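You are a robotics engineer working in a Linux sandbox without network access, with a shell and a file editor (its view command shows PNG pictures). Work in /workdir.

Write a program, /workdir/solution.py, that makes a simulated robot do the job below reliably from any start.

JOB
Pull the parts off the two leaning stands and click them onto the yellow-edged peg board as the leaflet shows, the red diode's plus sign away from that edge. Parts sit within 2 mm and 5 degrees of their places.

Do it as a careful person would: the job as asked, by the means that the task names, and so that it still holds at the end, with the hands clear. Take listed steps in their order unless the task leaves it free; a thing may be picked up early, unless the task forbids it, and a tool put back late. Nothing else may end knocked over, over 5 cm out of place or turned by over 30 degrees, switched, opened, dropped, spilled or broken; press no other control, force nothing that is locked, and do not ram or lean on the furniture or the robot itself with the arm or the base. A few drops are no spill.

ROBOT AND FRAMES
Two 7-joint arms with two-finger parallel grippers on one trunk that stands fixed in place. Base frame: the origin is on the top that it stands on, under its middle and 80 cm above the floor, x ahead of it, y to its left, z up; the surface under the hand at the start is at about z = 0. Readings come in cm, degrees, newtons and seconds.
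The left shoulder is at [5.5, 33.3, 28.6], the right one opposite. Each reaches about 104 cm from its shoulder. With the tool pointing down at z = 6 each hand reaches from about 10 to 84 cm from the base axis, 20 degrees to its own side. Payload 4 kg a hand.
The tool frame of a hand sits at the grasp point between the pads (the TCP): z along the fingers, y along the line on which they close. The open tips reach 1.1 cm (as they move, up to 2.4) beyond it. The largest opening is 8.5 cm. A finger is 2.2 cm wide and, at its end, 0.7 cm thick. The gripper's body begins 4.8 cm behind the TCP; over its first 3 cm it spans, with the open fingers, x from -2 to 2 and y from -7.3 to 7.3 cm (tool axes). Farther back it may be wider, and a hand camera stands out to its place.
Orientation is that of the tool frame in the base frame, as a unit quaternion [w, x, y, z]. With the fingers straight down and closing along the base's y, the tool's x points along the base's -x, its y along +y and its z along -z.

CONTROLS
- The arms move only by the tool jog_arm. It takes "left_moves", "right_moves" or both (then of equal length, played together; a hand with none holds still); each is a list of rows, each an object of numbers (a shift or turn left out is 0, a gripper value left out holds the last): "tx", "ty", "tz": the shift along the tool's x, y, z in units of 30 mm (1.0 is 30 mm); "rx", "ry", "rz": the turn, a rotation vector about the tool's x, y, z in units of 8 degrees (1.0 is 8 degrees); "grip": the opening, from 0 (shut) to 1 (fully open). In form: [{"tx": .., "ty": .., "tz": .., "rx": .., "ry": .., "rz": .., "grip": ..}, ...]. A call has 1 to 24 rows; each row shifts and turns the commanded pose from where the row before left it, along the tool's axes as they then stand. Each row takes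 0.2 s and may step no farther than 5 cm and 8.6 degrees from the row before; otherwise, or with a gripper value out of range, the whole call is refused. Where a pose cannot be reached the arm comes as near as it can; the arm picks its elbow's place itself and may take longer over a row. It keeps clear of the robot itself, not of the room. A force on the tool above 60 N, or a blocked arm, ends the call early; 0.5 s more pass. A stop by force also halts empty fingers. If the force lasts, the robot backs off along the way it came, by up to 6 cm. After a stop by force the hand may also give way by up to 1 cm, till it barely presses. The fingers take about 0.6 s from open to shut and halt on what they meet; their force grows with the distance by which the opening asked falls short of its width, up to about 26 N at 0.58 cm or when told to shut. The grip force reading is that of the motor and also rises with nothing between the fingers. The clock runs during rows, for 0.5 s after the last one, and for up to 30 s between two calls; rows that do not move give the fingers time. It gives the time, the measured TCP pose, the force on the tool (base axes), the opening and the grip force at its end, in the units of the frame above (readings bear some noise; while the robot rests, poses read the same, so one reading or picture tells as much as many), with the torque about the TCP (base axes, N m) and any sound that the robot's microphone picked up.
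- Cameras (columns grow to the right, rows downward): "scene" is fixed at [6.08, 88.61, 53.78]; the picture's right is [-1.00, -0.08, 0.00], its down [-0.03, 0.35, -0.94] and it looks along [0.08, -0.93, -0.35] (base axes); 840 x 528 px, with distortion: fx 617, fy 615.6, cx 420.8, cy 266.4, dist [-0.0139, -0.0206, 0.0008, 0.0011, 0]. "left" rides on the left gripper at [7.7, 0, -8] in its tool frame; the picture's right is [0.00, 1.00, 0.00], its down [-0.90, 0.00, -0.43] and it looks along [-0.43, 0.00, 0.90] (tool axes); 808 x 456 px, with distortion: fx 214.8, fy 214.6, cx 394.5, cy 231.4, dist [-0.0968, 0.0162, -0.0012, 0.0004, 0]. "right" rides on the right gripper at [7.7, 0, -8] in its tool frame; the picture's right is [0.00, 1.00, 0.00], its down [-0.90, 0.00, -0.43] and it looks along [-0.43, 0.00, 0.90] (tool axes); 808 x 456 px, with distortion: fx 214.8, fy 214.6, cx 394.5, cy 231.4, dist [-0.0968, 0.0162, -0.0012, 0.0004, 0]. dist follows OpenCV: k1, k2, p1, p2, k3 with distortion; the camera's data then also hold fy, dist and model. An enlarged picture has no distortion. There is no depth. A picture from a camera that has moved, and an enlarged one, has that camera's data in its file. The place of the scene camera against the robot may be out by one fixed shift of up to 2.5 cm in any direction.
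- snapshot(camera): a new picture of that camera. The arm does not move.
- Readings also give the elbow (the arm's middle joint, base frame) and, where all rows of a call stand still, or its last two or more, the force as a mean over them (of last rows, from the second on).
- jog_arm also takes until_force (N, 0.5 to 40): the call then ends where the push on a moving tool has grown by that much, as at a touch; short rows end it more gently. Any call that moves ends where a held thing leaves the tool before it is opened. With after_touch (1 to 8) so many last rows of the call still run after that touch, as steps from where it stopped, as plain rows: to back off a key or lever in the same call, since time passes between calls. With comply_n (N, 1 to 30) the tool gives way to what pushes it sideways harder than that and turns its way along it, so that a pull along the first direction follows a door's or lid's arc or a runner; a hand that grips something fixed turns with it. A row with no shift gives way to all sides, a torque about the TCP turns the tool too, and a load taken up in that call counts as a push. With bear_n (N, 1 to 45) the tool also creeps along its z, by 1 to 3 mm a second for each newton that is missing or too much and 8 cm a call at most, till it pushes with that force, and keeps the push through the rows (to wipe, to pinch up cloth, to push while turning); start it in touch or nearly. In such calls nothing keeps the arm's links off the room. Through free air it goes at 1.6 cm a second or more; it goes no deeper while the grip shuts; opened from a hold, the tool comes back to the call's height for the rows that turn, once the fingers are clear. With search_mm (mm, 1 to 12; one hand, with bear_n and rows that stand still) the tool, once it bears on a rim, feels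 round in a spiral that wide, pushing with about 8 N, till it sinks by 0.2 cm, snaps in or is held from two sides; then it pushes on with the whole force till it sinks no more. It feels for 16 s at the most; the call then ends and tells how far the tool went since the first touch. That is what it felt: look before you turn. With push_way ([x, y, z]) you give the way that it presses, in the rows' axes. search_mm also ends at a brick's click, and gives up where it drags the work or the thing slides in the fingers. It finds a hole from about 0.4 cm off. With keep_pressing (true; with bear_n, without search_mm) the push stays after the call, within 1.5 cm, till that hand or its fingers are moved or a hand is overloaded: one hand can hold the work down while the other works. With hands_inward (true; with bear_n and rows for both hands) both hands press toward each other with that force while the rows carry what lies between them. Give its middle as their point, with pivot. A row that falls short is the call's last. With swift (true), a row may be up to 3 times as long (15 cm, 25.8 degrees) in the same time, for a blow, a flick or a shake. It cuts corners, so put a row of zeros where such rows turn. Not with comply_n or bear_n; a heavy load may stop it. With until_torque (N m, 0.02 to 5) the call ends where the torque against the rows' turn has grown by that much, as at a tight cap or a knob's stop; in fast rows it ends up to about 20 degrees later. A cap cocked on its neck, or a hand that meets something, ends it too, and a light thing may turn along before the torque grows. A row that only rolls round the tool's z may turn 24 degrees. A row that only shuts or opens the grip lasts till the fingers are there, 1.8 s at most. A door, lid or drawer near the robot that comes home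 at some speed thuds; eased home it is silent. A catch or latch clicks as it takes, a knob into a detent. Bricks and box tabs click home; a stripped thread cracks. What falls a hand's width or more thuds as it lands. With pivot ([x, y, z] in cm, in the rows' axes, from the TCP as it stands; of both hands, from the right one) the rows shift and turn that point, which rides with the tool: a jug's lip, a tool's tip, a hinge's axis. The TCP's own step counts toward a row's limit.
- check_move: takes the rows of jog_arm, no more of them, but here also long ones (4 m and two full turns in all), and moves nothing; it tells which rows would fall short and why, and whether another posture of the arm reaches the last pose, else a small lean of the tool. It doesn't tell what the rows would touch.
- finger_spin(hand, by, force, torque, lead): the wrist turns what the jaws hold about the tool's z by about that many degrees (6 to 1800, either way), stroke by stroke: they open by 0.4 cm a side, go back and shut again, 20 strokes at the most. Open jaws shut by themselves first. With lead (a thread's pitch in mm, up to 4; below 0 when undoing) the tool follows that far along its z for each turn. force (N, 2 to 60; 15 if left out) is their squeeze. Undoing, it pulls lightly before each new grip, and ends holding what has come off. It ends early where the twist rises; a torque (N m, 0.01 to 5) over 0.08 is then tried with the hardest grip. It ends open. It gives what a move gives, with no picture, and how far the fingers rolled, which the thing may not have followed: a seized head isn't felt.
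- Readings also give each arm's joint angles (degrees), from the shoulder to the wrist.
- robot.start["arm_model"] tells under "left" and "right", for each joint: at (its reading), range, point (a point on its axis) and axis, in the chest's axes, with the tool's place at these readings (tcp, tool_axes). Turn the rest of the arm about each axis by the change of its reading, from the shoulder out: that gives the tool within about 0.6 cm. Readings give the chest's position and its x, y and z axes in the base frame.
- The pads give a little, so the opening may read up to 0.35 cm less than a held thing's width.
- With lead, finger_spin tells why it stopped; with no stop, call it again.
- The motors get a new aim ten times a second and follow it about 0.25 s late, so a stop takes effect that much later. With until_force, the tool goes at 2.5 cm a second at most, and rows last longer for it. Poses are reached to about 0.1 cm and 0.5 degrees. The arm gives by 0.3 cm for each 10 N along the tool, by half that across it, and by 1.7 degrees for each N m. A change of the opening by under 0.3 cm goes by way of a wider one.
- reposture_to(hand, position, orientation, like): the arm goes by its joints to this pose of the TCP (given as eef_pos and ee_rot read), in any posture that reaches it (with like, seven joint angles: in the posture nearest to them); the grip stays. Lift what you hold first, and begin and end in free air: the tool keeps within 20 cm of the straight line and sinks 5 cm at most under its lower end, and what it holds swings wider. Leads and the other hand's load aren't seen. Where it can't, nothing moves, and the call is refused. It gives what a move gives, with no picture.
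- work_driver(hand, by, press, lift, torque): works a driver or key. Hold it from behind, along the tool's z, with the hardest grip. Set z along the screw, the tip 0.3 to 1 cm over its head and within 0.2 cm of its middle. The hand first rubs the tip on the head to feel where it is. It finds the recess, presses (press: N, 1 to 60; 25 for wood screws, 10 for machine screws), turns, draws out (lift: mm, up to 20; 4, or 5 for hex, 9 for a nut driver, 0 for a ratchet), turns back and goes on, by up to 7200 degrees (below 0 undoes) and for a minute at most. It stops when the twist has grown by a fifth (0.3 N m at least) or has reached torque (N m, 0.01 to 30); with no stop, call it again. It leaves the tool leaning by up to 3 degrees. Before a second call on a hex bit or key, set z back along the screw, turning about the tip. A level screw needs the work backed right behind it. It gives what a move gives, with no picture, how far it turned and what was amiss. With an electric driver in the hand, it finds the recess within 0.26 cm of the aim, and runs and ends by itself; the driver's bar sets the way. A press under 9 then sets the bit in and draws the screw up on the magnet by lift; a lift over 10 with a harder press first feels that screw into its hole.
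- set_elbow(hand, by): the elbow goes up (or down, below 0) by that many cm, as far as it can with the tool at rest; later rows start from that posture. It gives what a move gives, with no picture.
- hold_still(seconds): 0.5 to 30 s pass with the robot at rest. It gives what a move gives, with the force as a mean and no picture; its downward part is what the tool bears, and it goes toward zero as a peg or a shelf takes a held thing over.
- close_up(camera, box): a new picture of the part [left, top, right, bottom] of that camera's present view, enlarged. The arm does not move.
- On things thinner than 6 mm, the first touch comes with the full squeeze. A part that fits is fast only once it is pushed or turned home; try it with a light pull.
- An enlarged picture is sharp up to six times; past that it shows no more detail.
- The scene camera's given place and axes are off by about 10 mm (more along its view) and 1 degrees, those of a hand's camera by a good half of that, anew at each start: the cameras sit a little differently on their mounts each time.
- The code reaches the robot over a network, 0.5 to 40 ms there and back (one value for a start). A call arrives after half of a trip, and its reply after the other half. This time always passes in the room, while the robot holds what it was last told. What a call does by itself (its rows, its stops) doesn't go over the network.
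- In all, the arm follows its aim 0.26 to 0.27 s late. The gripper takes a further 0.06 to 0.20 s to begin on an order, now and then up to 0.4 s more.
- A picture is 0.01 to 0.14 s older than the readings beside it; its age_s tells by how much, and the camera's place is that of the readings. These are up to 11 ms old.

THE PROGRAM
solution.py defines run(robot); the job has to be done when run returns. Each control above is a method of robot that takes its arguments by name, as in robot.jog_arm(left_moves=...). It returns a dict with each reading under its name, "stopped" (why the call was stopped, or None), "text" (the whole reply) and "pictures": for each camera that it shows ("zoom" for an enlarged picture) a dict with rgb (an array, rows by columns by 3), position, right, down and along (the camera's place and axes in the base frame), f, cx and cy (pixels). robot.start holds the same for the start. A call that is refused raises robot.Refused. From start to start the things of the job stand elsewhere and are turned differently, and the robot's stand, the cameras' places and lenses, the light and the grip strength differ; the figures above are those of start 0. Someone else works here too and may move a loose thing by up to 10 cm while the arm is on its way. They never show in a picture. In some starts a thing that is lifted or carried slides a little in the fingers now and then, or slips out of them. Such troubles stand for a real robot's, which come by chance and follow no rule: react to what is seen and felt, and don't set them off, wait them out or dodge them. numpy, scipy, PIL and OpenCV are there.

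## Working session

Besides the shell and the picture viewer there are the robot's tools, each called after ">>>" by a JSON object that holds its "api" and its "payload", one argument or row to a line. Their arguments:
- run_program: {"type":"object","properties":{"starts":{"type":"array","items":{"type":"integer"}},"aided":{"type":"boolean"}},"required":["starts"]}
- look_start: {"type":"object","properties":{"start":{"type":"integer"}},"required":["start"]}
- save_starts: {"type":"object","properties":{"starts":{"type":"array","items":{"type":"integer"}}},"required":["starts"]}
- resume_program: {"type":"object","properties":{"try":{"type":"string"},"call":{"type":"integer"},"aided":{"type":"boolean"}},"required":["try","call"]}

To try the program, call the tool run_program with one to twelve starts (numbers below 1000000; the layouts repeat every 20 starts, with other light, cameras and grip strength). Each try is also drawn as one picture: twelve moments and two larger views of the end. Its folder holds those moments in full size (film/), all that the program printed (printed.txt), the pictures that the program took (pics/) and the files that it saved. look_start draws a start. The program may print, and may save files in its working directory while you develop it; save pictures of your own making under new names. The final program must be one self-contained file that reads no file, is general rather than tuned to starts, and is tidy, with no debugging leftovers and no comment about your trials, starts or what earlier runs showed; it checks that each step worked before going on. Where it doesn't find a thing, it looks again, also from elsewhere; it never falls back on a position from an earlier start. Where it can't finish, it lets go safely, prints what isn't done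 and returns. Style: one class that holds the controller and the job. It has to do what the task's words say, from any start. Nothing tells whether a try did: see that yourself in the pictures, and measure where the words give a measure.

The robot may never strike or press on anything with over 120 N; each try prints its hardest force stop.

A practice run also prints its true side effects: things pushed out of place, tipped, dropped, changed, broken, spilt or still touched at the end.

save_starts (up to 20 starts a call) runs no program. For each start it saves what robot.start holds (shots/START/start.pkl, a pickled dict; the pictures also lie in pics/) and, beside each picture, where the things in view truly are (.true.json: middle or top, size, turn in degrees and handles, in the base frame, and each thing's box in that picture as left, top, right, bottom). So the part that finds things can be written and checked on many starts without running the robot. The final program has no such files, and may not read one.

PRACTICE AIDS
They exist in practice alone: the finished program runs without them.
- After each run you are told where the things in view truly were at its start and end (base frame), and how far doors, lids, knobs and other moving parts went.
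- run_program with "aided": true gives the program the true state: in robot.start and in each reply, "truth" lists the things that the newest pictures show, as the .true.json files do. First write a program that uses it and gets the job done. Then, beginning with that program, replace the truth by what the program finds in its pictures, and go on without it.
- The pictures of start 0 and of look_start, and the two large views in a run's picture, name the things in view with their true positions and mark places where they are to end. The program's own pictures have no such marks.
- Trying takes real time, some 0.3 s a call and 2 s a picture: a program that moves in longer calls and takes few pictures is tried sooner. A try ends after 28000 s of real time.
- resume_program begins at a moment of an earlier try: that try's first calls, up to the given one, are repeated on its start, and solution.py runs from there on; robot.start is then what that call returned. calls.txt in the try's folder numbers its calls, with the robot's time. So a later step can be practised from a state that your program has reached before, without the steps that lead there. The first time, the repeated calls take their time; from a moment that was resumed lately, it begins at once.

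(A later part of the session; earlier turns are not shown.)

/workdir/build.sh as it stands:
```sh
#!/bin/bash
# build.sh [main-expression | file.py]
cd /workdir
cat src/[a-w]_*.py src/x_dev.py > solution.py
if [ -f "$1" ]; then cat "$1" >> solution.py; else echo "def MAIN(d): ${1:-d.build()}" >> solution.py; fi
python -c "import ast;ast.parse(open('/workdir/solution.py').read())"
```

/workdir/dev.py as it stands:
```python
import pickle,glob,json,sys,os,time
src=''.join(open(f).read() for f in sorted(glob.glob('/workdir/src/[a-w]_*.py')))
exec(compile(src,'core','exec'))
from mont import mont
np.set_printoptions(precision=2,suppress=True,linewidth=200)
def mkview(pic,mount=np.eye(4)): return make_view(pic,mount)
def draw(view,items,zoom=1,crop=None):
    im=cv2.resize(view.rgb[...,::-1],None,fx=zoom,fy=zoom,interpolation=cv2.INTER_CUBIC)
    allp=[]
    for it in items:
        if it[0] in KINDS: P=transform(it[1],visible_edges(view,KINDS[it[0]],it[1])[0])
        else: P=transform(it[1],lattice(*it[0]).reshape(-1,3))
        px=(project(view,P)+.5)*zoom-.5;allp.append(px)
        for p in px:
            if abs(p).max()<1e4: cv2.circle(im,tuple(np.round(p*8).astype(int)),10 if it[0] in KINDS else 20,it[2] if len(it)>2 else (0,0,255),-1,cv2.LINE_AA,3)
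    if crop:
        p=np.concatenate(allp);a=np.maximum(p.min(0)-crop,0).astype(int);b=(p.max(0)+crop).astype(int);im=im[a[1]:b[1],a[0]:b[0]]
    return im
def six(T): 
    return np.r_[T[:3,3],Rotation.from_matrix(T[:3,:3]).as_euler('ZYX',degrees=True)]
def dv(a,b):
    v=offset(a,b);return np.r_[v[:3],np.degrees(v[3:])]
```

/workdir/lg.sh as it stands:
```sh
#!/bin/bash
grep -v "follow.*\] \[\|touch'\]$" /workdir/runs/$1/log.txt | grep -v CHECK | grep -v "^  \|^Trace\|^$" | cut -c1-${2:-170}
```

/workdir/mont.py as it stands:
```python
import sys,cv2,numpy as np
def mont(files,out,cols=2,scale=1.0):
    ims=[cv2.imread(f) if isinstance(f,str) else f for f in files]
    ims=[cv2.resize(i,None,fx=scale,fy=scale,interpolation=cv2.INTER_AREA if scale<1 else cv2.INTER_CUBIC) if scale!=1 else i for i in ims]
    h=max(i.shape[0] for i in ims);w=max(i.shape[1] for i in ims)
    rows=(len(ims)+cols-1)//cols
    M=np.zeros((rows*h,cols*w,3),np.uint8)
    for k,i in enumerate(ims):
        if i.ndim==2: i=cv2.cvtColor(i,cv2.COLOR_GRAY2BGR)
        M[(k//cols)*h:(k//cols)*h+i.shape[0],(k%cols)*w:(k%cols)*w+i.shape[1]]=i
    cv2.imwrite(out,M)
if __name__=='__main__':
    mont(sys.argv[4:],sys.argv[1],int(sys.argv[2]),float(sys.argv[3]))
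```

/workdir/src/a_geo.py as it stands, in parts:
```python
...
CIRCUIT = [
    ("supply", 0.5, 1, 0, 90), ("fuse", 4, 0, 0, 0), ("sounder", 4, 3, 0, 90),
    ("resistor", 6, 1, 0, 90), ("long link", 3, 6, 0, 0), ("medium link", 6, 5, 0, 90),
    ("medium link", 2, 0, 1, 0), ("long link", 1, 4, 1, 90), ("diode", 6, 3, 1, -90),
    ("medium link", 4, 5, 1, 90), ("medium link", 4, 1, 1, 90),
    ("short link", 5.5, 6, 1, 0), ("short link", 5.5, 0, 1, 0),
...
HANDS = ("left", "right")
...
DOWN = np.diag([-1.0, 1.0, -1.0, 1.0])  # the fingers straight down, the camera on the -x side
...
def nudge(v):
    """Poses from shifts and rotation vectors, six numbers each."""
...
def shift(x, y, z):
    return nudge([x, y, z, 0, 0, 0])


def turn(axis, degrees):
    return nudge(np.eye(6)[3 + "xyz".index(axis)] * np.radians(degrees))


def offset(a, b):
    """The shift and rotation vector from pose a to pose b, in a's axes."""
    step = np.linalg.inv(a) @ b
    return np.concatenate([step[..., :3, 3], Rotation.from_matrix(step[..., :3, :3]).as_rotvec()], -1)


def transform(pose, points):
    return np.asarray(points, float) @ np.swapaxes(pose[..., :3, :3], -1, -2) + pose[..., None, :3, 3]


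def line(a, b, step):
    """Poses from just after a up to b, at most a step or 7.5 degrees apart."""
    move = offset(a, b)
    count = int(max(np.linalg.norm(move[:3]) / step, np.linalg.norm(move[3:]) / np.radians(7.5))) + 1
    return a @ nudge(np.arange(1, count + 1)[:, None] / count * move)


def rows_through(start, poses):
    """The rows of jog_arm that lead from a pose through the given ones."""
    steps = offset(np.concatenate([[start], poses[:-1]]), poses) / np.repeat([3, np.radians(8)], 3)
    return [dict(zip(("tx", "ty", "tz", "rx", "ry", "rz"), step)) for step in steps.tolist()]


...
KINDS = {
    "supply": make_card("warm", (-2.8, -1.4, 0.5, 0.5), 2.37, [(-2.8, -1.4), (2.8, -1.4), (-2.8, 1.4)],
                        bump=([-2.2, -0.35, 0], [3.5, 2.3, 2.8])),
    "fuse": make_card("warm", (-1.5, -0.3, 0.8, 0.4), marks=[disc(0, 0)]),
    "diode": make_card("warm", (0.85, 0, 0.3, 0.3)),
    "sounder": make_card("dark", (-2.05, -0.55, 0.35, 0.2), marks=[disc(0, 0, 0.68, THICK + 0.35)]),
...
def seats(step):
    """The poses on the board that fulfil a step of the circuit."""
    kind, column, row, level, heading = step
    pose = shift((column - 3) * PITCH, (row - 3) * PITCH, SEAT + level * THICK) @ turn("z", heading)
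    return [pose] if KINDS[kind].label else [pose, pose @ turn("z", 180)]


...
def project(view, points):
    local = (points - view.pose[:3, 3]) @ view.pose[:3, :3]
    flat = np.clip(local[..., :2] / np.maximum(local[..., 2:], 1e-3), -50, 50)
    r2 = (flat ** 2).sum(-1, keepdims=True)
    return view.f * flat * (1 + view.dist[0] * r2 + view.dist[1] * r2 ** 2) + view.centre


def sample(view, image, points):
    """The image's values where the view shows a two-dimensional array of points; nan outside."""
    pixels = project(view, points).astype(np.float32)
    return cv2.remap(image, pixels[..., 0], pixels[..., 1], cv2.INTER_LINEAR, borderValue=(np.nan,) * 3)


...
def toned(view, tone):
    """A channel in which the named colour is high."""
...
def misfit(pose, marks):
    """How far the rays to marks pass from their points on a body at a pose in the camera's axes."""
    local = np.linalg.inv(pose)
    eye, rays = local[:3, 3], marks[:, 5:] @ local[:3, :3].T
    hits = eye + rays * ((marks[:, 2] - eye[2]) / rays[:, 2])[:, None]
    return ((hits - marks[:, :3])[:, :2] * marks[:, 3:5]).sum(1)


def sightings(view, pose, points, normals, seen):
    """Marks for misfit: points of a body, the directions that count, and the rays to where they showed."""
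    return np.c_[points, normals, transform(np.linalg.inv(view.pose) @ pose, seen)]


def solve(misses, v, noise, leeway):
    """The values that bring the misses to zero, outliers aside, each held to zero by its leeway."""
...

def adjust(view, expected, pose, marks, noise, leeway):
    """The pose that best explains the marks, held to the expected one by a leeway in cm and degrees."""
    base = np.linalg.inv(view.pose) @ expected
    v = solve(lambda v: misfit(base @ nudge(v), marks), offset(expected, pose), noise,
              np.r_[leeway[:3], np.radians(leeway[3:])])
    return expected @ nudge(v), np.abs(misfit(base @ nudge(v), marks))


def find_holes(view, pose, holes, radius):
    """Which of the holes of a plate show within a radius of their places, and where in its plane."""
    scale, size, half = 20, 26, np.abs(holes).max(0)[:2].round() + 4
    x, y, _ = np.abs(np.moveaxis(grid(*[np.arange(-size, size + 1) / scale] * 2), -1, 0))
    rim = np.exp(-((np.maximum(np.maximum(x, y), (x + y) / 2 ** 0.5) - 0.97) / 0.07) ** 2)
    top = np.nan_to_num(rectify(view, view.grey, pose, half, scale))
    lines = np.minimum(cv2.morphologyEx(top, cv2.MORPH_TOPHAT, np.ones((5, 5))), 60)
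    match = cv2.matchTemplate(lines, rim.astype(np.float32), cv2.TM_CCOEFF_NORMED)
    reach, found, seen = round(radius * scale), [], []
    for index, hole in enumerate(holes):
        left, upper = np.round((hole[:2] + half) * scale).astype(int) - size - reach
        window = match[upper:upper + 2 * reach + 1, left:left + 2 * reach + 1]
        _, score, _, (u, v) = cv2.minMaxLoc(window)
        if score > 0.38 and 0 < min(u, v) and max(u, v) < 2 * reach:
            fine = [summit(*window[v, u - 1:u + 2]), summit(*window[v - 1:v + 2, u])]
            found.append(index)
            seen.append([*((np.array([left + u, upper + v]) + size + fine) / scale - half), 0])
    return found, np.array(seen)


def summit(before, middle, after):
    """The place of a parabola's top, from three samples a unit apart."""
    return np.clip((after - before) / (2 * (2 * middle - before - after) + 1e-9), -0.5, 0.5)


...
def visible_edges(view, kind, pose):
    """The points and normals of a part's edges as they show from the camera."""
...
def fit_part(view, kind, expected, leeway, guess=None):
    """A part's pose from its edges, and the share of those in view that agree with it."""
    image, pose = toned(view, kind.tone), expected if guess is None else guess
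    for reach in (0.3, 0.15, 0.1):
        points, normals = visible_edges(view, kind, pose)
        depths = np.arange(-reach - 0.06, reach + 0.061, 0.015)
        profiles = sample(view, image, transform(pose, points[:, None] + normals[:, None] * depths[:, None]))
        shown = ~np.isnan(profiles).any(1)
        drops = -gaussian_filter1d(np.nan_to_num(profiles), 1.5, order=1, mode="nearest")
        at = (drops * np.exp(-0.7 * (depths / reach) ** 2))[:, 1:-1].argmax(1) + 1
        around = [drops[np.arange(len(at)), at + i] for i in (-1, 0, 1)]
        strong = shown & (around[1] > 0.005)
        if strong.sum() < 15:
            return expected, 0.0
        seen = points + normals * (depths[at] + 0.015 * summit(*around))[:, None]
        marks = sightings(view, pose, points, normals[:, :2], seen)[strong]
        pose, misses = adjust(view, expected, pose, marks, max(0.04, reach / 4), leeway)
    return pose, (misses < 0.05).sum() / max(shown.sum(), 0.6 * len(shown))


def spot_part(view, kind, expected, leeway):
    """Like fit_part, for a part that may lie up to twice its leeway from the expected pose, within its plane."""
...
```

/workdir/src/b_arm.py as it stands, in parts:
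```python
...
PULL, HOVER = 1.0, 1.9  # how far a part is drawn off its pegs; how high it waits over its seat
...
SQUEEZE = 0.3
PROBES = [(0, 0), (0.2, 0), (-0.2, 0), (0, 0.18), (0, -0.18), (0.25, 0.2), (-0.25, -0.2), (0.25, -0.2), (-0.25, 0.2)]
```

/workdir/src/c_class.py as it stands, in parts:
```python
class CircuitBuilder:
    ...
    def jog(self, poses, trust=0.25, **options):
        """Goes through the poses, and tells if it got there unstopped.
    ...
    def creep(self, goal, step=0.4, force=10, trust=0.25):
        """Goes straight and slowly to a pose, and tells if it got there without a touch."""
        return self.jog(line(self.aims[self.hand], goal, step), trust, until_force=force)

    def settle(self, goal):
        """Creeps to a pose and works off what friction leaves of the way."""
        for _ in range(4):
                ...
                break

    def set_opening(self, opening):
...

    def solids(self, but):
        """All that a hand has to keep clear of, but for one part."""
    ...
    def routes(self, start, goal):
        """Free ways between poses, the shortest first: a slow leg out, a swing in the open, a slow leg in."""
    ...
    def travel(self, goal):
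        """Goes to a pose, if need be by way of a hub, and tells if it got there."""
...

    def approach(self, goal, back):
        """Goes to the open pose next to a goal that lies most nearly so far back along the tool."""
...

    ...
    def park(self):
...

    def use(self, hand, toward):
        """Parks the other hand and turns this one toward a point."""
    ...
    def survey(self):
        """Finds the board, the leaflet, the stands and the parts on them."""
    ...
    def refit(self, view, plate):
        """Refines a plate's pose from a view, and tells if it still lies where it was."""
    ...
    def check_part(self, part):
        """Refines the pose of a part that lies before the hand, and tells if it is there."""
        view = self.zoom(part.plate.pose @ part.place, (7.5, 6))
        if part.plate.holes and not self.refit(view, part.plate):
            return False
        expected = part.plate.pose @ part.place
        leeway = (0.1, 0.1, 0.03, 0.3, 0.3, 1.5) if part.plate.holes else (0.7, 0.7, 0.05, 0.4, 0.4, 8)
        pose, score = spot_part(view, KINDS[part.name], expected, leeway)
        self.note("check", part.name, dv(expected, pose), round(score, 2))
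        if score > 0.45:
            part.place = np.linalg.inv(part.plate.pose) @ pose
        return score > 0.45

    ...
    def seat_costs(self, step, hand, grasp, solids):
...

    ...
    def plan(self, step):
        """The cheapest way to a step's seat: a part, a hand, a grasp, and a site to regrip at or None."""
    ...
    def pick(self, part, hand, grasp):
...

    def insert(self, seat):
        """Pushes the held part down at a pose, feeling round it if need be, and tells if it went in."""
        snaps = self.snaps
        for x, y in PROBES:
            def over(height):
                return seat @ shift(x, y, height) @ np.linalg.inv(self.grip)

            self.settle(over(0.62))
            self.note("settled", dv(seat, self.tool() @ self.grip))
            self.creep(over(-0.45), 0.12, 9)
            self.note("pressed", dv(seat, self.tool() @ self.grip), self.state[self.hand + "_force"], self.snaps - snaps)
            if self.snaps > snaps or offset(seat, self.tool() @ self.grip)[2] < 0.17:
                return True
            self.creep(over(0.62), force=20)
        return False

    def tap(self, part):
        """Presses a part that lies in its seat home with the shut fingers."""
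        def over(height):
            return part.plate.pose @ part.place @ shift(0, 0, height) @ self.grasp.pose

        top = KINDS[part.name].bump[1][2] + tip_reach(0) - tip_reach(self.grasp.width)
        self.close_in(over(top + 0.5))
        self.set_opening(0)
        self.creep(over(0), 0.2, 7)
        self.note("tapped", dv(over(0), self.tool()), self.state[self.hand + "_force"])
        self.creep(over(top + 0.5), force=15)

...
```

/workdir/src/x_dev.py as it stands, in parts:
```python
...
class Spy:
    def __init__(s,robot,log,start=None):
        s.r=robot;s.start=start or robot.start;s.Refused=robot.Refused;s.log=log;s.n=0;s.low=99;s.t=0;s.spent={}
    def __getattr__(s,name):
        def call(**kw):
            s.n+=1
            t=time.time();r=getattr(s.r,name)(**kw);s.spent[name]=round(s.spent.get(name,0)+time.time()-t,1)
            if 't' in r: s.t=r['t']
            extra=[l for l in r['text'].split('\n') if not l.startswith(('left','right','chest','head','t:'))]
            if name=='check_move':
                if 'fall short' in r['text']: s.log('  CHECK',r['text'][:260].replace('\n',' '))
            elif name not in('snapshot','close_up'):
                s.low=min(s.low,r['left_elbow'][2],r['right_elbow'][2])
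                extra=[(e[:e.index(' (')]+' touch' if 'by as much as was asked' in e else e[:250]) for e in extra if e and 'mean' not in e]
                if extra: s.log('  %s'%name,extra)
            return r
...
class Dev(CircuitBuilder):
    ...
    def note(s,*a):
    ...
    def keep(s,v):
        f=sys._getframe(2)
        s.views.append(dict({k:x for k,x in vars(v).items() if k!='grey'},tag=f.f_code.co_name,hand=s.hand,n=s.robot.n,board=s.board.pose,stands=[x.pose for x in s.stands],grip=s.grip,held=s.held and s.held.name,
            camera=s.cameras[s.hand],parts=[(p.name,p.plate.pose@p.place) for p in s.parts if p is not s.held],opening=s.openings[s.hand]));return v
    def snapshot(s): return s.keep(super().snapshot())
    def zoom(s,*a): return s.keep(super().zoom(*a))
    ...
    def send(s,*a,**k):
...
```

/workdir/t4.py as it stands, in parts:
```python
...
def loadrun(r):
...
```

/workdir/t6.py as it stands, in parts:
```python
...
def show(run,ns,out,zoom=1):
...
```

View /workdir/v/a.png

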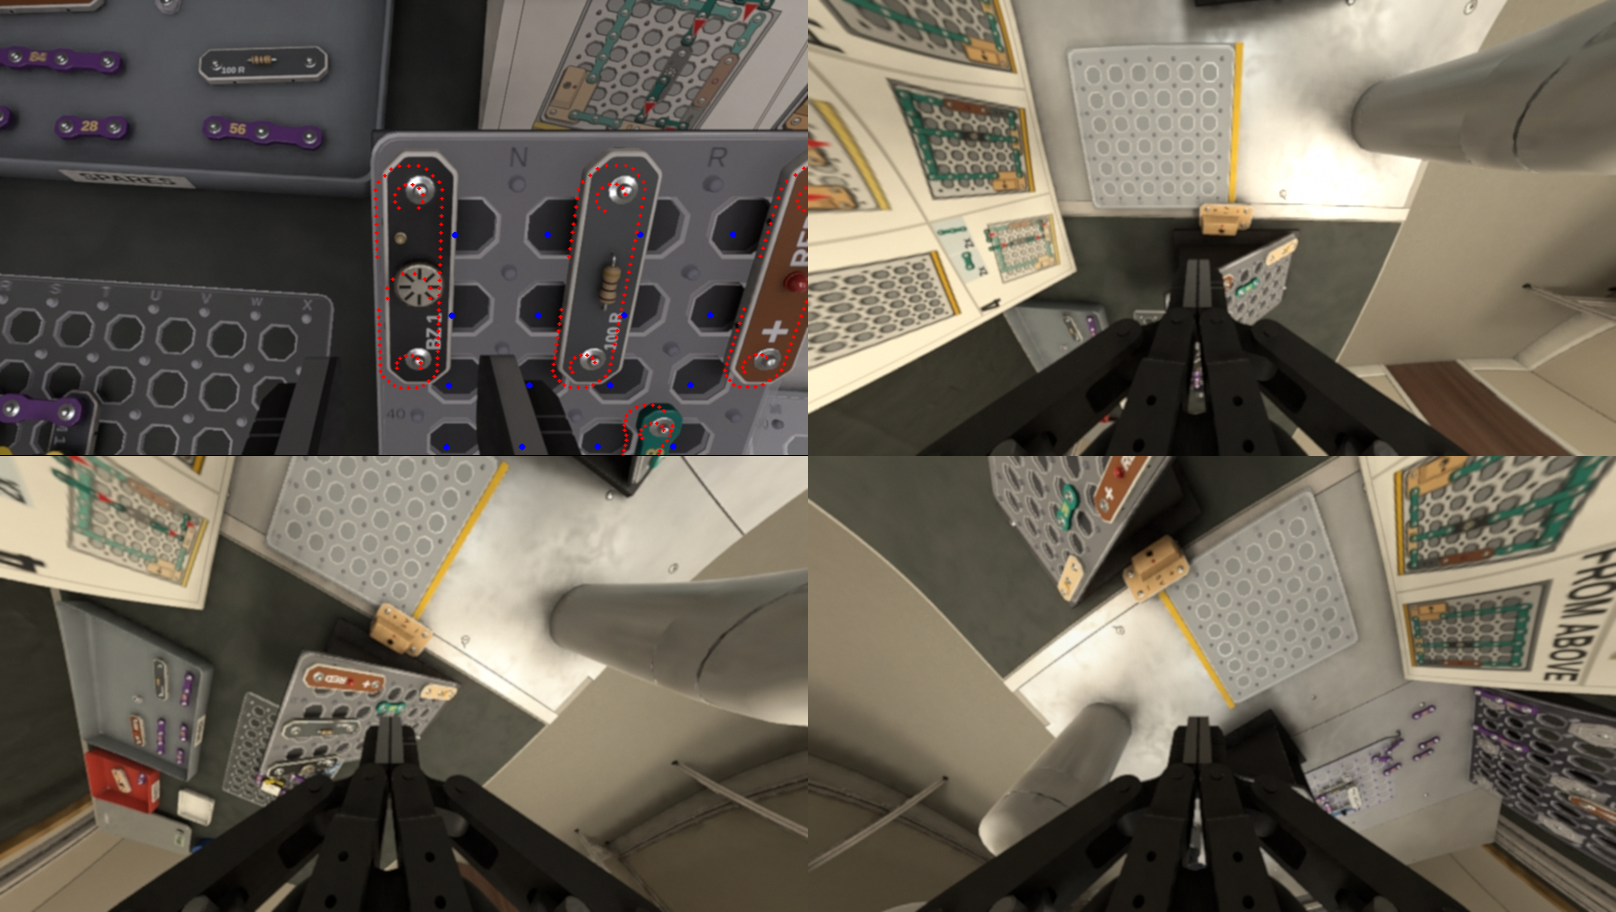

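```bash
cd /workdir && ./lg.sh 024_start24 130 | grep "mount\|\] grip\|refit\|\] at\|plan\|down" | sed 's/\[ */[/g; s/  */ /g' | awk '{print}' | head -62; python - <<'EOF'
from t6 import *
L=loadrun('024_start24');ns=[v.n for v in L['views'] if 390<v.n<412 or 550<v.n<558]
ims=show('024_start24',ns,0);mont(ims[:2]+ims[2:3]+ims[-1:],'v/a.png',2)
EOF
```

```text
[32 52 l] mount [0.01 0.29 0. -0.16 -0.07 0.2 ] [22.8 25.62 1.15 94.83 -0.15 -0.13]
[75 151 r] mount [0.06 -0.31 -0.86 -0.53 -0.17 -0.27] [22.89 25.69 1.13 94.47 -0.16 -0.19]
[75 151 r] plan ('supply', 0.5, 1, 0, 90) 169 left (180, np.float64(-2.0), 36) [17.38 50.79 4.44 3.86 -37.92 0. ] [40. 
[95 196 l] at [0.01 0.02 -0.02 -0.07 -0.16 -0.08]
[109 235 l] grip [0.41 -0.07 -0.32 -0.3 -5.21 0.23] 0.95
[112 240 l] down [-0.01 -0. 0.08 -0.03 -0.13 0.23]
[114 242 l] plan ('supply', 0.5, 1, 0, 90) 23 left (90, 0, 0) [40. 37.69 0. 90. 0. 0. ] 
[125 265 l] at [0.04 -0.07 -0.06 -0.01 0.16 -0.25]
[136 282 l] refit True [0.01 -0.01 0.04 -0.5 -0.14 -0.07]
[136 282 l] grip [-0.07 -0.16 -0.04 -1.23 0.48 0.54] 0.98
[144 292 l] plan ('fuse', 4, 0, 0, 0) 148 left (90, 0, 46) [18.02 40.94 4.49 3.94 -38.04 0.04] [10. 19.6 0. -90. 
[163 337 l] at [0.1 0.07 -0.02 0.03 -0.05 -0.01]
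[177 384 l] grip [-0.09 -0.05 -0.07 2.49 0.55 -0.27] 1.0
[180 390 l] down [-0.05 -0.02 0.28 -0.17 -0.03 -0.15]
[182 392 l] plan ('fuse', 4, 0, 0, 0) 21 right (90, 0, 0) [10. 19.6 0. -90. 0. 0. ] 
[199 430 r] at [-0.01 -0.01 0.03 0.03 0.03 0.16]
[212 462 r] refit True [-0.03 0.01 0.03 -0.19 0.04 0.1 ]
[212 462 r] grip [-0.13 -0.03 0.03 0.61 -0.34 -0.04] 1.0
[222 479 r] plan ('sounder', 4, 3, 0, 90) 62 left (90, 0, 36) [28.16 52.94 13.13 3.77 -38.24 0.16] 
[242 517 l] at [0.1 0.07 0.07 0.23 0.02 -0.09]
[259 556 l] refit True [0.01 0.01 0.01 0.03 -0.12 0.05]
[259 556 l] grip [-0.07 -0.22 -0.11 -3.01 0.79 -0.29] 1.0
[268 566 l] plan ('resistor', 6, 1, 0, 90) 54 left (90, 0, 24) [28.6 47.3 13.1 3.87 -38.11 0.12] 
[284 605 l] at [0.15 -0.01 0.06 -0.07 -0.11 -0.06]
[296 631 l] refit False [-0. -0. -0. 0. -0. 0.]
[296 631 l] grip [-0.08 -0.05 -0.03 -2.24 0.66 -0.35] 1.0
[303 639 l] plan ('long link', 3, 6, 0, 0) 14 right (0, 0, 0) [15.47 10.21 6.2 4.95 -38.01 -0.07] 
[319 673 r] at [0.1 -0.01 -0.01 -0.02 0.09 0.07]
[331 693 r] refit True [0.01 -0.01 -0.02 -0.06 0.06 -0.01]
[331 693 r] grip [0.17 0.12 -0.2 -0.41 -0.97 0.09] 0.85
[339 703 r] plan ('medium link', 6, 5, 0, 90) 20 right (180, 0, -12) [24.4 10.94 13.05 4.58 -37.79 0.07] 
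[352 723 r] at [0.02 -0.09 -0.09 0.04 -0.08 -0.04]
[363 735 r] refit True [-0.02 0.05 -0.05 0.1 -0.01 0.01]
[363 735 r] grip [-0.29 -0.13 -0.25 0.15 2.09 -0.12] 0.79
[374 751 r] plan ('medium link', 2, 0, 1, 0) 2 right (0, 0, 0) [24.78 5.41 12.99 4.4 -38.2 0.19] 
[385 771 r] at [-0.03 0.04 0.12 -0.06 0.11 0.05]
[396 788 r] refit True [0. -0.05 0.06 -0.61 0.3 0.07]
[396 788 r] grip [0.19 0.12 -0.26 -0.42 -2.53 0.01] 0.84
[416 808 r] plan ('medium link', 2, 0, 1, 0) 6 right (0, 0, 12) [31.41 23.67 1.7 -85.67 0.36 -0.31] 
[427 822 r] at [-0.01 0.01 -0.01 -0.11 0.13 -0.02]
[435 830 r] refit True [-0. -0. 0.05 -0.54 0.04 0.05]
[435 830 r] grip [0.17 0.11 -0.01 -0.26 -2.75 -0.06] 0.89
[453 848 r] plan ('medium link', 2, 0, 1, 0) 7 right (180, 0, 0) [31.47 23.87 1.69 -85.95 0.31 -0.52] 
[465 867 r] at [0.03 0.03 0. 0.25 0.12 0.03]
[477 884 r] refit True [-0. -0.01 0.04 -0.55 0.45 0.04]
[477 884 r] grip [-0.01 -0.12 -0.19 0.16 2.72 -0.16] 0.83
[494 901 r] plan ('medium link', 2, 0, 1, 0) 6 right (180, 0, 12) [31.4 23.79 1.74 94.27 -0.34 0.27] 
[502 913 r] at [-0.02 -0. 0.09 0.26 -0.13 -0.03]
[510 921 r] refit True [-0.01 -0. 0.05 -0.46 0.06 0.02]
[510 921 r] grip [-0.21 -0.11 0.02 0.2 3.14 -0.07] 0.82
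[527 939 r] plan ('medium link', 2, 0, 1, 0) 11 left (0, 0, 0) [31.4 23.84 1.73 93.67 -0.29 0.42] 
[544 969 l] at [0. -0.1 -0.02 0.09 0.36 -0.07]
[552 978 l] refit True [0.01 -0.02 0.01 -0.18 0.13 0.06]
[552 978 l] grip [-0.05 0.07 -0.01 -0.17 -2.29 0.02] 0.85
[562 989 l] plan ('long link', 1, 4, 1, 90) 12 right (0, 0, 12) [16.01 4.69 6.18 4.53 -37.98 0.07] 
[578 1020 r] at [-0.06 0. -0.07 0.03 -0.12 0.14]
[590 1038 r] refit True [-0.01 0.04 0.02 -0.2 -0.16 0.01]
[590 1038 r] grip [-0.07 0.13 -0.1 -0.05 -0.07 0.04] 0.91
[598 1048 r] plan ('diode', 6, 3, 1, -90) 38 right (270, 0, 36) [28.95 41.69 13.09 3.87 -38.21 0.08] 
[610 1067 r] at [0.01 -0.03 -0.02 -0.12 0.27 0.24]
[622 1087 r] refit False [-0. -0. -0. 0. 0. -0.]
[622 1087 r] grip [0.12 -0.04 -0.02 7.88 0.06 0.21] 0.96
393 press_on medium link
396 press_on medium link
411 check_part None
552 press_on medium link
```

View /workdir/v/a.png

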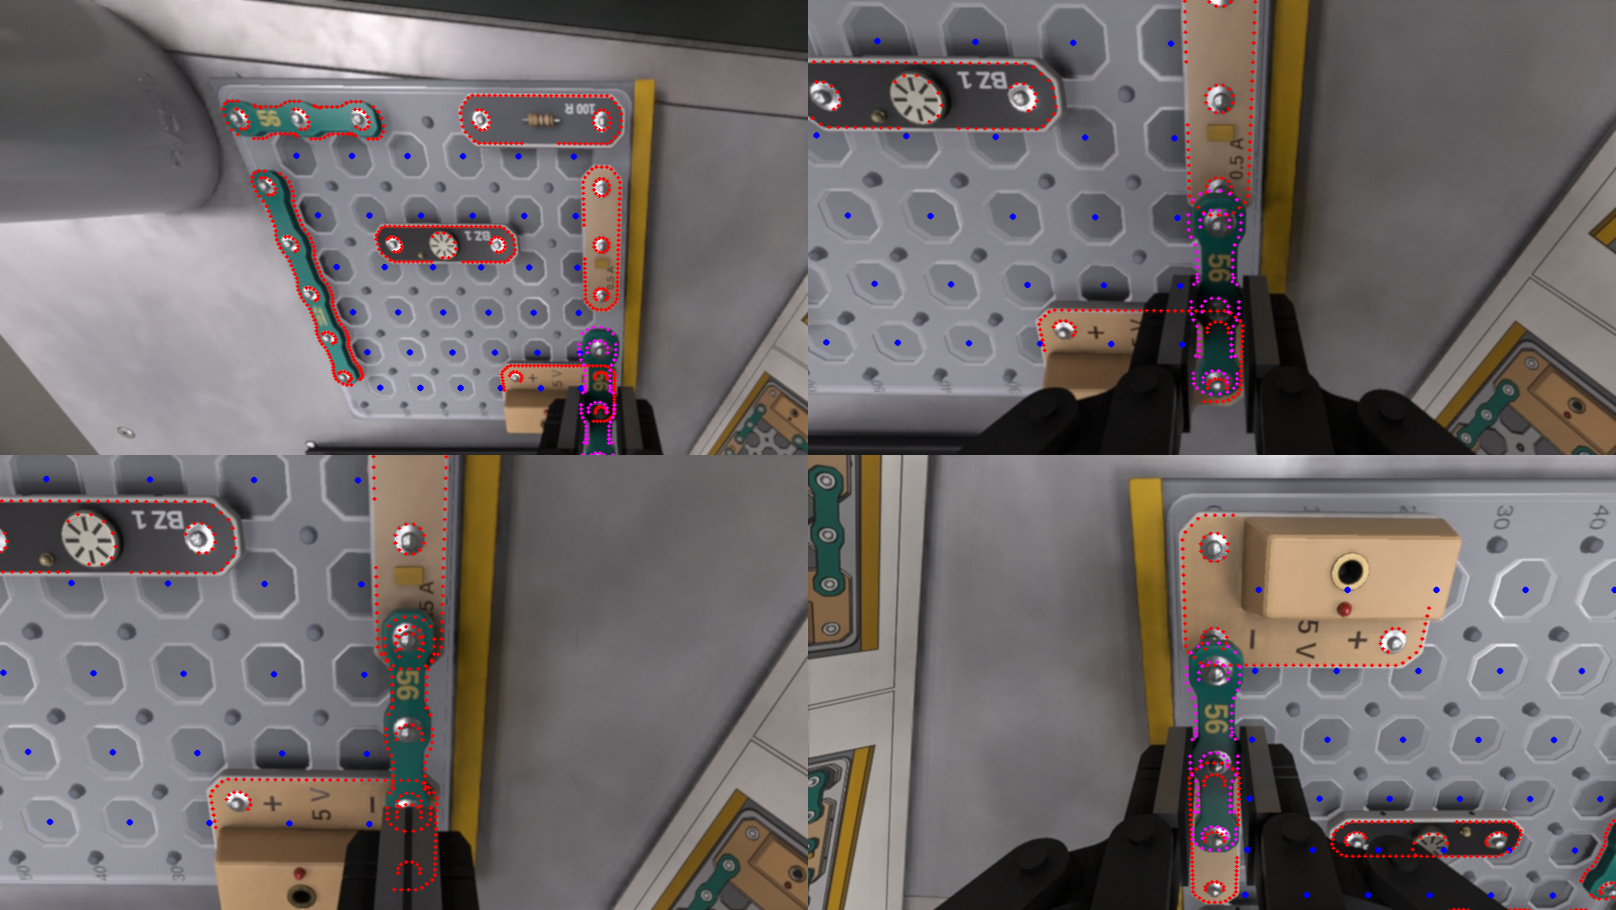

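```bash
cd /workdir && cat > t9.py <<'EOF'
from t4 import *
import dev
def sets():
    for r in ('022_start13','022_start6','024_start20','024_start24'):
        L=loadrun(r);V=L['views']
        for a,v in zip(V,V[1:]):
            if v.tag=='press_on' and a.tag=='press_on' and v.n-a.n<5 and v.held: yield r,v
def fit2(view, kind, expected, leeway, guess=None, swell=0.05, noise=0.04):
    image, pose = toned(view, kind.tone), expected if guess is None else guess
    lee=np.r_[leeway[:3], np.radians(leeway[3:]),swell]
    for reach in (0.3, 0.15, 0.1):
        points, normals = visible_edges(view, kind, pose)
        depths = np.arange(-reach - 0.06, reach + 0.061, 0.015)
        profiles = sample(view, image, transform(pose, points[:, None] + normals[:, None] * depths[:, None]))
        shown = ~np.isnan(profiles).any(1)
        drops = -gaussian_filter1d(np.nan_to_num(profiles), 1.5, order=1, mode="nearest")
        at = (drops * np.exp(-0.7 * (depths / reach) ** 2))[:, 1:-1].argmax(1) + 1
        around = [drops[np.arange(len(at)), at + i] for i in (-1, 0, 1)]
        strong = shown & (around[1] > 0.005)
        seen = points + normals * (depths[at] + 0.015 * summit(*around))[:, None]
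        marks = sightings(view, pose, points, normals[:, :2], seen)[strong]
        base=np.linalg.inv(view.pose)@expected
        f=lambda v: misfit(base@nudge(v[:6]),marks)-v[6]
        v=solve(f,np.r_[offset(expected,pose),0],max(noise,reach/4),lee);pose=expected@nudge(v[:6])
    return pose,v[6],marks,f(v),seen[strong]
if __name__=='__main__':
  ims=[]
  for r,v in sets():
    if 'link' not in v.held: continue
    tool=v.stated@np.linalg.inv(v.camera);e=tool@v.grip;k=KINDS[v.held]
    if abs(v.grip[1,0])>.5: continue
    lee=(0.5, 0.1, 0.12, 1.5, 3, 2)
    p,s=spot_part(v,k,e,lee)
    F=np.diag([np.sign(v.grip[0,0]),np.sign(v.grip[0,0]),1]*2)
    q,b,m,miss,seen=fit2(v,k,e,lee,p)
    print(r[-2:],v.hand[0],v.held[:3],(F@dv(e,p))[[0,2,4]],(F@dv(e,q))[[0,2,4]],round(b,3))
    if (r[-2:],v.n) in (('24',396),('24',552),('13',284),('13',401)):
        im=cv2.resize(v.rgb[...,::-1],None,fx=3,fy=3,interpolation=cv2.INTER_CUBIC)
        P=(project(v,transform(q,m[:,:3]))+.5)*3-.5
        for px,mm in zip(P,miss): cv2.circle(im,tuple(np.round(px).astype(int)),2,(0,0,255) if mm>.03 else (255,0,0) if mm<-.03 else (0,255,255),-1)
        a=np.maximum(P.min(0)-50,0).astype(int);b=(P.max(0)+50).astype(int);ims.append(im[a[1]:b[1],a[0]:b[0]])
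  mont(ims,'v/a.png',4)
EOF
python t9.py
```

```text
13 r lon [-0.07 -0.14  0.77] [-0.02 -0.02 -0.06] -0.026
13 r med [-0.06 -0.22  0.54] [-0.03 -0.12 -0.02] -0.019
13 r med [-0.07 -0.2   1.2 ] [ 0.01 -0.06  0.34] -0.022
13 l lon [-0.13 -0.16  0.37] [-0.12 -0.13  0.12] -0.007
13 l med [ 0.11 -0.08  0.11] [ 0.13 -0.05 -0.19] -0.007
t6 l lon [-0.08 -0.14  0.67] [-0.04 -0.07  0.17] -0.014
20 r lon [ 0.02 -0.17  0.61] [ 0.07 -0.06  0.03] -0.022
20 l med [-0.17 -0.07  0.59] [-0.11  0.02  0.08] -0.014
20 l lon [-0.12 -0.19  0.09] [-0.11 -0.16 -0.1 ] -0.007
20 l med [-0.    0.02  0.88] [0.02 0.06 0.67] -0.007
20 l med [-0.   -0.08  0.75] [ 0.02 -0.03  0.42] -0.01
20 l sho [ 0.11 -0.09  0.46] [ 0.13 -0.03  0.  ] -0.018
20 r sho [ 0.1  -0.16  0.26] [ 0.12 -0.06 -0.58] -0.027
24 r lon [-0.17 -0.2   0.97] [-0.08 -0.03  0.13] -0.027
24 r med [-0.29 -0.25  2.09] [-0.17 -0.08  1.03] -0.036
24 r med [-0.19 -0.26  2.53] [-0.02  0.01  1.06] -0.038
24 r med [-0.17 -0.01  2.75] [-0.1   0.16  1.93] -0.028
24 r med [-0.01 -0.19  2.72] [0.16 0.08 1.22] -0.037
24 r med [-0.21  0.02  3.14] [-0.12  0.22  2.12] -0.03
24 l med [ 0.05 -0.01  2.29] [0.17 0.17 1.24] -0.023
24 r lon [ 0.07 -0.1   0.07] [ 0.08 -0.01 -0.46] -0.022
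24 r med [ 0.01 -0.1   0.58] [ 0.09  0.03 -0.22] -0.023
24 l med [ 0.11  0.05 -2.47] [ 0.11  0.1  -1.25] -0.021
24 l sho [-0.01  0.   -0.37] [-0.01  0.05 -1.03] -0.022
```

View /workdir/v/a.png

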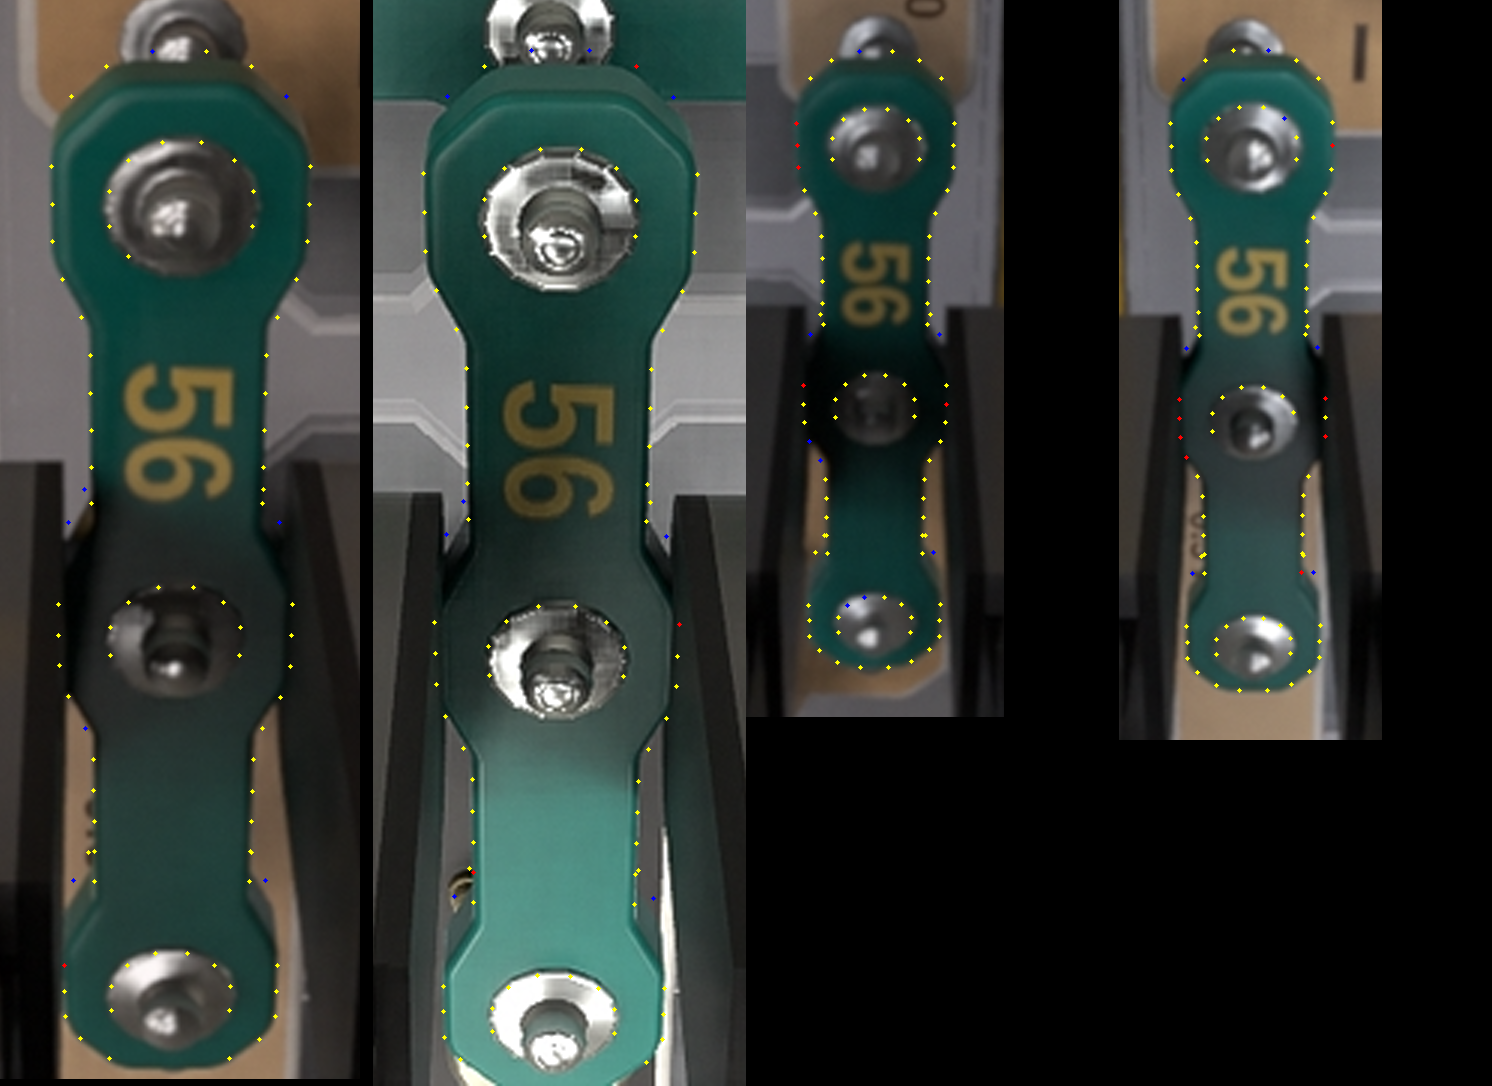

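```bash
cd /workdir && cat > t10.py <<'EOF'
from t9 import *
def fit3(view, kind, expected, leeway, guess, swell, mode):
    pose=guess;rgb=view.rgb.astype(np.float32)
    lee=np.r_[leeway[:3], np.radians(leeway[3:]),swell]
    for reach in (0.15, 0.1):
        points, normals = visible_edges(view, kind, pose)
        depths = np.arange(-reach - 0.06, reach + 0.061, 0.015)
        pr = np.nan_to_num(sample(view, rgb, transform(pose, points[:, None] + normals[:, None] * depths[:, None])))
        tot=pr.sum(2)+15
        r,g,b=np.moveaxis(pr,2,0)
        if mode=='ratio': prof={'green':(g-r)/tot,'warm':(r-b)/tot,'dark':-.25*np.log(tot)}[kind.tone]
        else: prof={'green':g-r,'warm':r-b,'dark':-.25*tot}[kind.tone]/tot.mean(1,keepdims=True)
        drops = -gaussian_filter1d(prof, 1.5, order=1, mode="nearest")
        at = (drops * np.exp(-0.7 * (depths / reach) ** 2))[:, 1:-1].argmax(1) + 1
        around = [drops[np.arange(len(at)), at + i] for i in (-1, 0, 1)]
        strong = (around[1] > 0.005)&(tot.min(1)>15)
        seen = points + normals * (depths[at] + 0.015 * summit(*around))[:, None]
        marks = sightings(view, pose, points, normals[:, :2], seen)[strong]
        base=np.linalg.inv(view.pose)@expected
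        f=lambda v: misfit(base@nudge(v[:6]),marks)-v[6]
        v=solve(f,np.r_[offset(expected,pose),0],.04,lee);pose=expected@nudge(v[:6])
    return pose,v[6],np.median(np.abs(f(v)))
res={}
for r,v in sets():
    if abs(v.grip[1,0])>.5: continue
    tool=v.stated@np.linalg.inv(v.camera);e=tool@v.grip;k=KINDS[v.held]
    lee=(0.5, 0.1, 0.12, 1.5, 3, 2)
    p,s=spot_part(v,k,e,lee)
    F=np.diag([np.sign(v.grip[0,0]),np.sign(v.grip[0,0]),1]*2)
    for mode in('ratio','lin'):
        for sw in(1e-4,.05):
            q,b,m=fit3(v,k,e,lee,p,sw,mode);res.setdefault((k.tone,mode,sw),[]).append(np.r_[(F@dv(e,q))[[0,2,4]],b*100,m*100])
for k,x in sorted(res.items()): print(k,len(x),'mean',np.mean(x,0),'sd',np.std(x,0))
EOF
python t10.py
```

```text
('dark', 'lin', 0.0001) 5 mean [0.   0.06 0.46 0.   0.63] sd [0.14 0.05 0.47 0.   0.24]
('dark', 'lin', 0.05) 5 mean [-0.02  0.03  0.56  0.3   0.69] sd [0.15 0.06 0.44 0.63 0.07]
('dark', 'ratio', 0.0001) 5 mean [-0.01  0.02  0.71 -0.    0.67] sd [0.13 0.05 0.43 0.   0.32]
('dark', 'ratio', 0.05) 5 mean [-0.02  0.03  0.63 -0.2   0.62] sd [0.15 0.06 0.3  0.85 0.16]
('green', 'lin', 0.0001) 24 mean [-0.05 -0.1   0.92 -0.    1.46] sd [0.1  0.09 1.06 0.   0.35]
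('green', 'lin', 0.05) 24 mean [-0.   -0.01  0.38 -1.75  1.18] sd [0.09 0.1  0.79 0.43 0.21]
('green', 'ratio', 0.0001) 24 mean [-0.05 -0.12  0.96 -0.    1.78] sd [0.11 0.09 1.21 0.   0.56]
('green', 'ratio', 0.05) 24 mean [ 0.01 -0.    0.28 -2.23  1.28] sd [0.1  0.09 0.82 0.9  0.3 ]
('warm', 'lin', 0.0001) 6 mean [-0.   -0.01  0.92 -0.    0.82] sd [0.06 0.05 0.55 0.   0.26]
('warm', 'lin', 0.05) 6 mean [ 0.02  0.03  0.68 -0.71  0.69] sd [0.07 0.04 0.65 0.15 0.36]
('warm', 'ratio', 0.0001) 6 mean [-0.01 -0.03  1.14 -0.    0.88] sd [0.06 0.05 0.6  0.   0.18]
('warm', 'ratio', 0.05) 6 mean [-0.   -0.01  1.01 -0.36  0.8 ] sd [0.07 0.05 0.69 0.34 0.23]
```

```bash
cd /workdir && python - <<'EOF'
s=open('src/a_geo.py').read()
a=s.index("def adjust(");b=s.index("def find_holes")
s=s[:a]+'''def adjust(view, expected, pose, marks, noise, leeway, swell=1e-4):
    """The pose that best explains the marks, and their misses.

    It is held to the expected one by a leeway in cm and degrees; blur may move all edges outward by about swell.
    """
    def misses(v):
        return misfit(np.linalg.inv(view.pose) @ expected @ nudge(v[:6]), marks) - v[6]

    v = solve(misses, np.r_[offset(expected, pose), 0], noise, np.r_[leeway[:3], np.radians(leeway[3:]), swell])
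    return expected @ nudge(v[:6]), np.abs(misses(v))


'''+s[b:]
s=s.replace("max(0.04, reach / 4), leeway)","max(0.04, reach / 4), leeway, 0.04)")
open('src/a_geo.py','w').write(s)
s=open('src/c_class.py').read()
s=s.replace('''        if part.plate.holes and not self.refit(view, part.plate):
            return False
        expected = part.plate.pose @ part.place
        leeway = (0.1, 0.1, 0.03, 0.3, 0.3, 1.5) if part.plate.holes else (0.7, 0.7, 0.05, 0.4, 0.4, 8)
''','''        leeway = (0.6, 0.6, 0.12, 0.5, 0.5, 8)
        if part.plate.holes and self.refit(view, part.plate):
            leeway = (0.15, 0.15, 0.03, 0.3, 0.3, 2)
        expected = part.plate.pose @ part.place
''')
a=s.index("    def insert(self");b=s.index("    def tap(self")
s=s[:a]+'''    def bear(self, **options):
        """Presses straight down on what the hand touches."""
        self.send([{}, {}], bear_n=PRESS_FORCE, push_way=(-self.tool()[2, :3]).tolist(), **options)
        self.aims[self.hand] = self.tool()

    def insert(self, seat):
        """Pushes the held part down at a pose, feeling round it if need be, and tells if it went in."""
        def over(height):
            return seat @ shift(0, 0, height) @ np.linalg.inv(self.grip)

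        snaps = self.snaps
        self.settle(over(0.7))
        self.creep(over(-0.6), 0.12, 7)
        self.note("pressed", dv(seat, self.tool() @ self.grip), self.state[self.hand + "_force"], self.snaps - snaps)
        if self.snaps == snaps:
            self.bear(search_mm=5)
            self.note("searched", dv(seat, self.tool() @ self.grip), self.state[self.hand + "_force"], self.snaps - snaps)
        return self.snaps > snaps or offset(seat, self.tool() @ self.grip)[2] < 0.2

'''+s[b:]
s=s.replace('''        self.creep(over(0), 0.2, 7)
        self.note("tapped"''','''        self.creep(over(0), 0.2, 4)
        self.bear()
        self.note("tapped"''')
open('src/c_class.py','w').write(s)
s=open('src/b_arm.py').read()
s=s[:s.index("PROBES =")]+"PRESS_FORCE = 12\n"
open('src/b_arm.py','w').write(s)
s=open('src/x_dev.py').read()
s=s.replace("                s.low=min(","                if name=='reposture_to': s.log('  reposture',np.round(kw['like']).astype(int),np.round(r[kw['hand']+'_joint angles']).astype(int))\n                s.low=min(")
s=s.replace("r['text'][:260]","r['text'][:130]")
s=s.replace("opening=s.openings[s.hand]));return v","opening=s.openings[s.hand],truth=s.robot.truth));return v")
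s=s.replace("            if 't' in r: s.t=r['t']","            if 't' in r: s.t=r['t']\n            if name=='snapshot': s.truth=r.get('truth')").replace("s.n=0;s.low=99","s.n=0;s.truth=None;s.low=99")
open('src/x_dev.py','w').write(s)
EOF
cat > e3.py <<'EOF'
def tour(d):
    d.use('left',d.board.pose[:,3]);d.set_opening(3)
    for p in d.spots:
        if d.travel(p): d.snapshot()
def MAIN(d):
    d.survey()
    rng=np.random.default_rng(int(d.board.pose[0,3]*100))
    d.spots=[v['stated']@np.linalg.inv(v['camera']) for v in d.views if v['tag']=='calibrate' and v['hand']=='left' and len(v['dist'])>2][-4:]
    # clearance between hands
    if d.board.pose[1,3]<20:
        G={h:shift(40,0,32)@turn('x',90*s)@turn('z',90) for h,s in (('left',1),('right',-1))}
        part,hand,g,site=d.plan(CIRCUIT[1]);d.pick(part,hand,g);other=HANDS[hand=='left']
        d.note('giver',hand,g.key,d.travel(G[hand]@shift(0,0,-2.3)))
        d.parked.add(hand);d.held=None;d.parts.remove(part);d.use(other,G[other][:,3]);d.set_opening(3.5)
        d.note('taker',d.travel(G[other]@shift(2.7,0,-10)))
        d.zoom(d.tool(hand)@d.grip,(6,6));d.snapshot()
        for dx in (0,-.5,-1):
            d.note(dx,d.robot.check_move(**{other+'_moves':rows_through(d.aims[other],line(d.aims[other],G[other]@shift(2.7+dx,0,-1.2),1))})['text'][:250])
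        d.creep(G[other]@shift(2.7,0,-1.6),.5,5);d.note('in',dv(G[other],d.tool()));d.snapshot();d.robot.snapshot(camera='scene')
        d.set_opening(0);d.note('taker opening',d.state[other+'_opening'],d.state[other+'_force'])
        d.hand=hand;d.set_opening(3.5);d.creep(G[hand]@shift(0,0,-9),1);d.parked.discard(hand);d.park()
        d.hand=other;d.note('taker opening',d.state[other+'_opening']);d.snapshot()
        d.travel(shift(d.board.pose[0,3]-15,d.board.pose[1,3],8)@turn('z',180)@DOWN);d.set_opening(4)
    tour(d)
    for i in (0,2,4,5,8,11):
        try:
            part,hand,g,site=d.plan(CIRCUIT[i]);d.pick(part,hand,g)
            seat=seats(CIRCUIT[i])[d.seat_costs(CIRCUIT[i],hand,g,d.solids(part)).argmin()]
            goal=(d.board.pose@seat if site is None else site)@shift(0,0,HOVER)@g.pose
            if i==0: d.approach(goal,4.5)
            else:
                legs=next(d.routes(d.aims[hand],goal));d.jog(legs[0]);mid=legs[1][:max(2,int(len(legs[1])*rng.uniform(.1,1)))]
                rows=rows_through(d.aims[hand],mid)
                for r in rows[-2:]: r['grip']=min(1,(g.width+1)/8.5)
                d.held=None
                for k in range(0,len(rows),24): d.send(rows[k:k+24])
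                d.aims[hand]=d.tool()
            d.note('drop',part.name,d.tool()@d.grip);d.held=None;d.parts.remove(part);d.openings[hand]=0;d.set_opening(min(8.5,g.width+1.5))
        except (RuntimeError,StopIteration) as e:
            d.note('TROUBLE',e);d.held=None
            if part in d.parts: d.parts.remove(part)
        tour(d)
EOF
sed -i 's/d.parts.remove(part)/d.parts=[p for p in d.parts if p is not part]/g; s/if part in d.parts: //' e3.py
./build.sh e3.py
```

```text
(no output)
```

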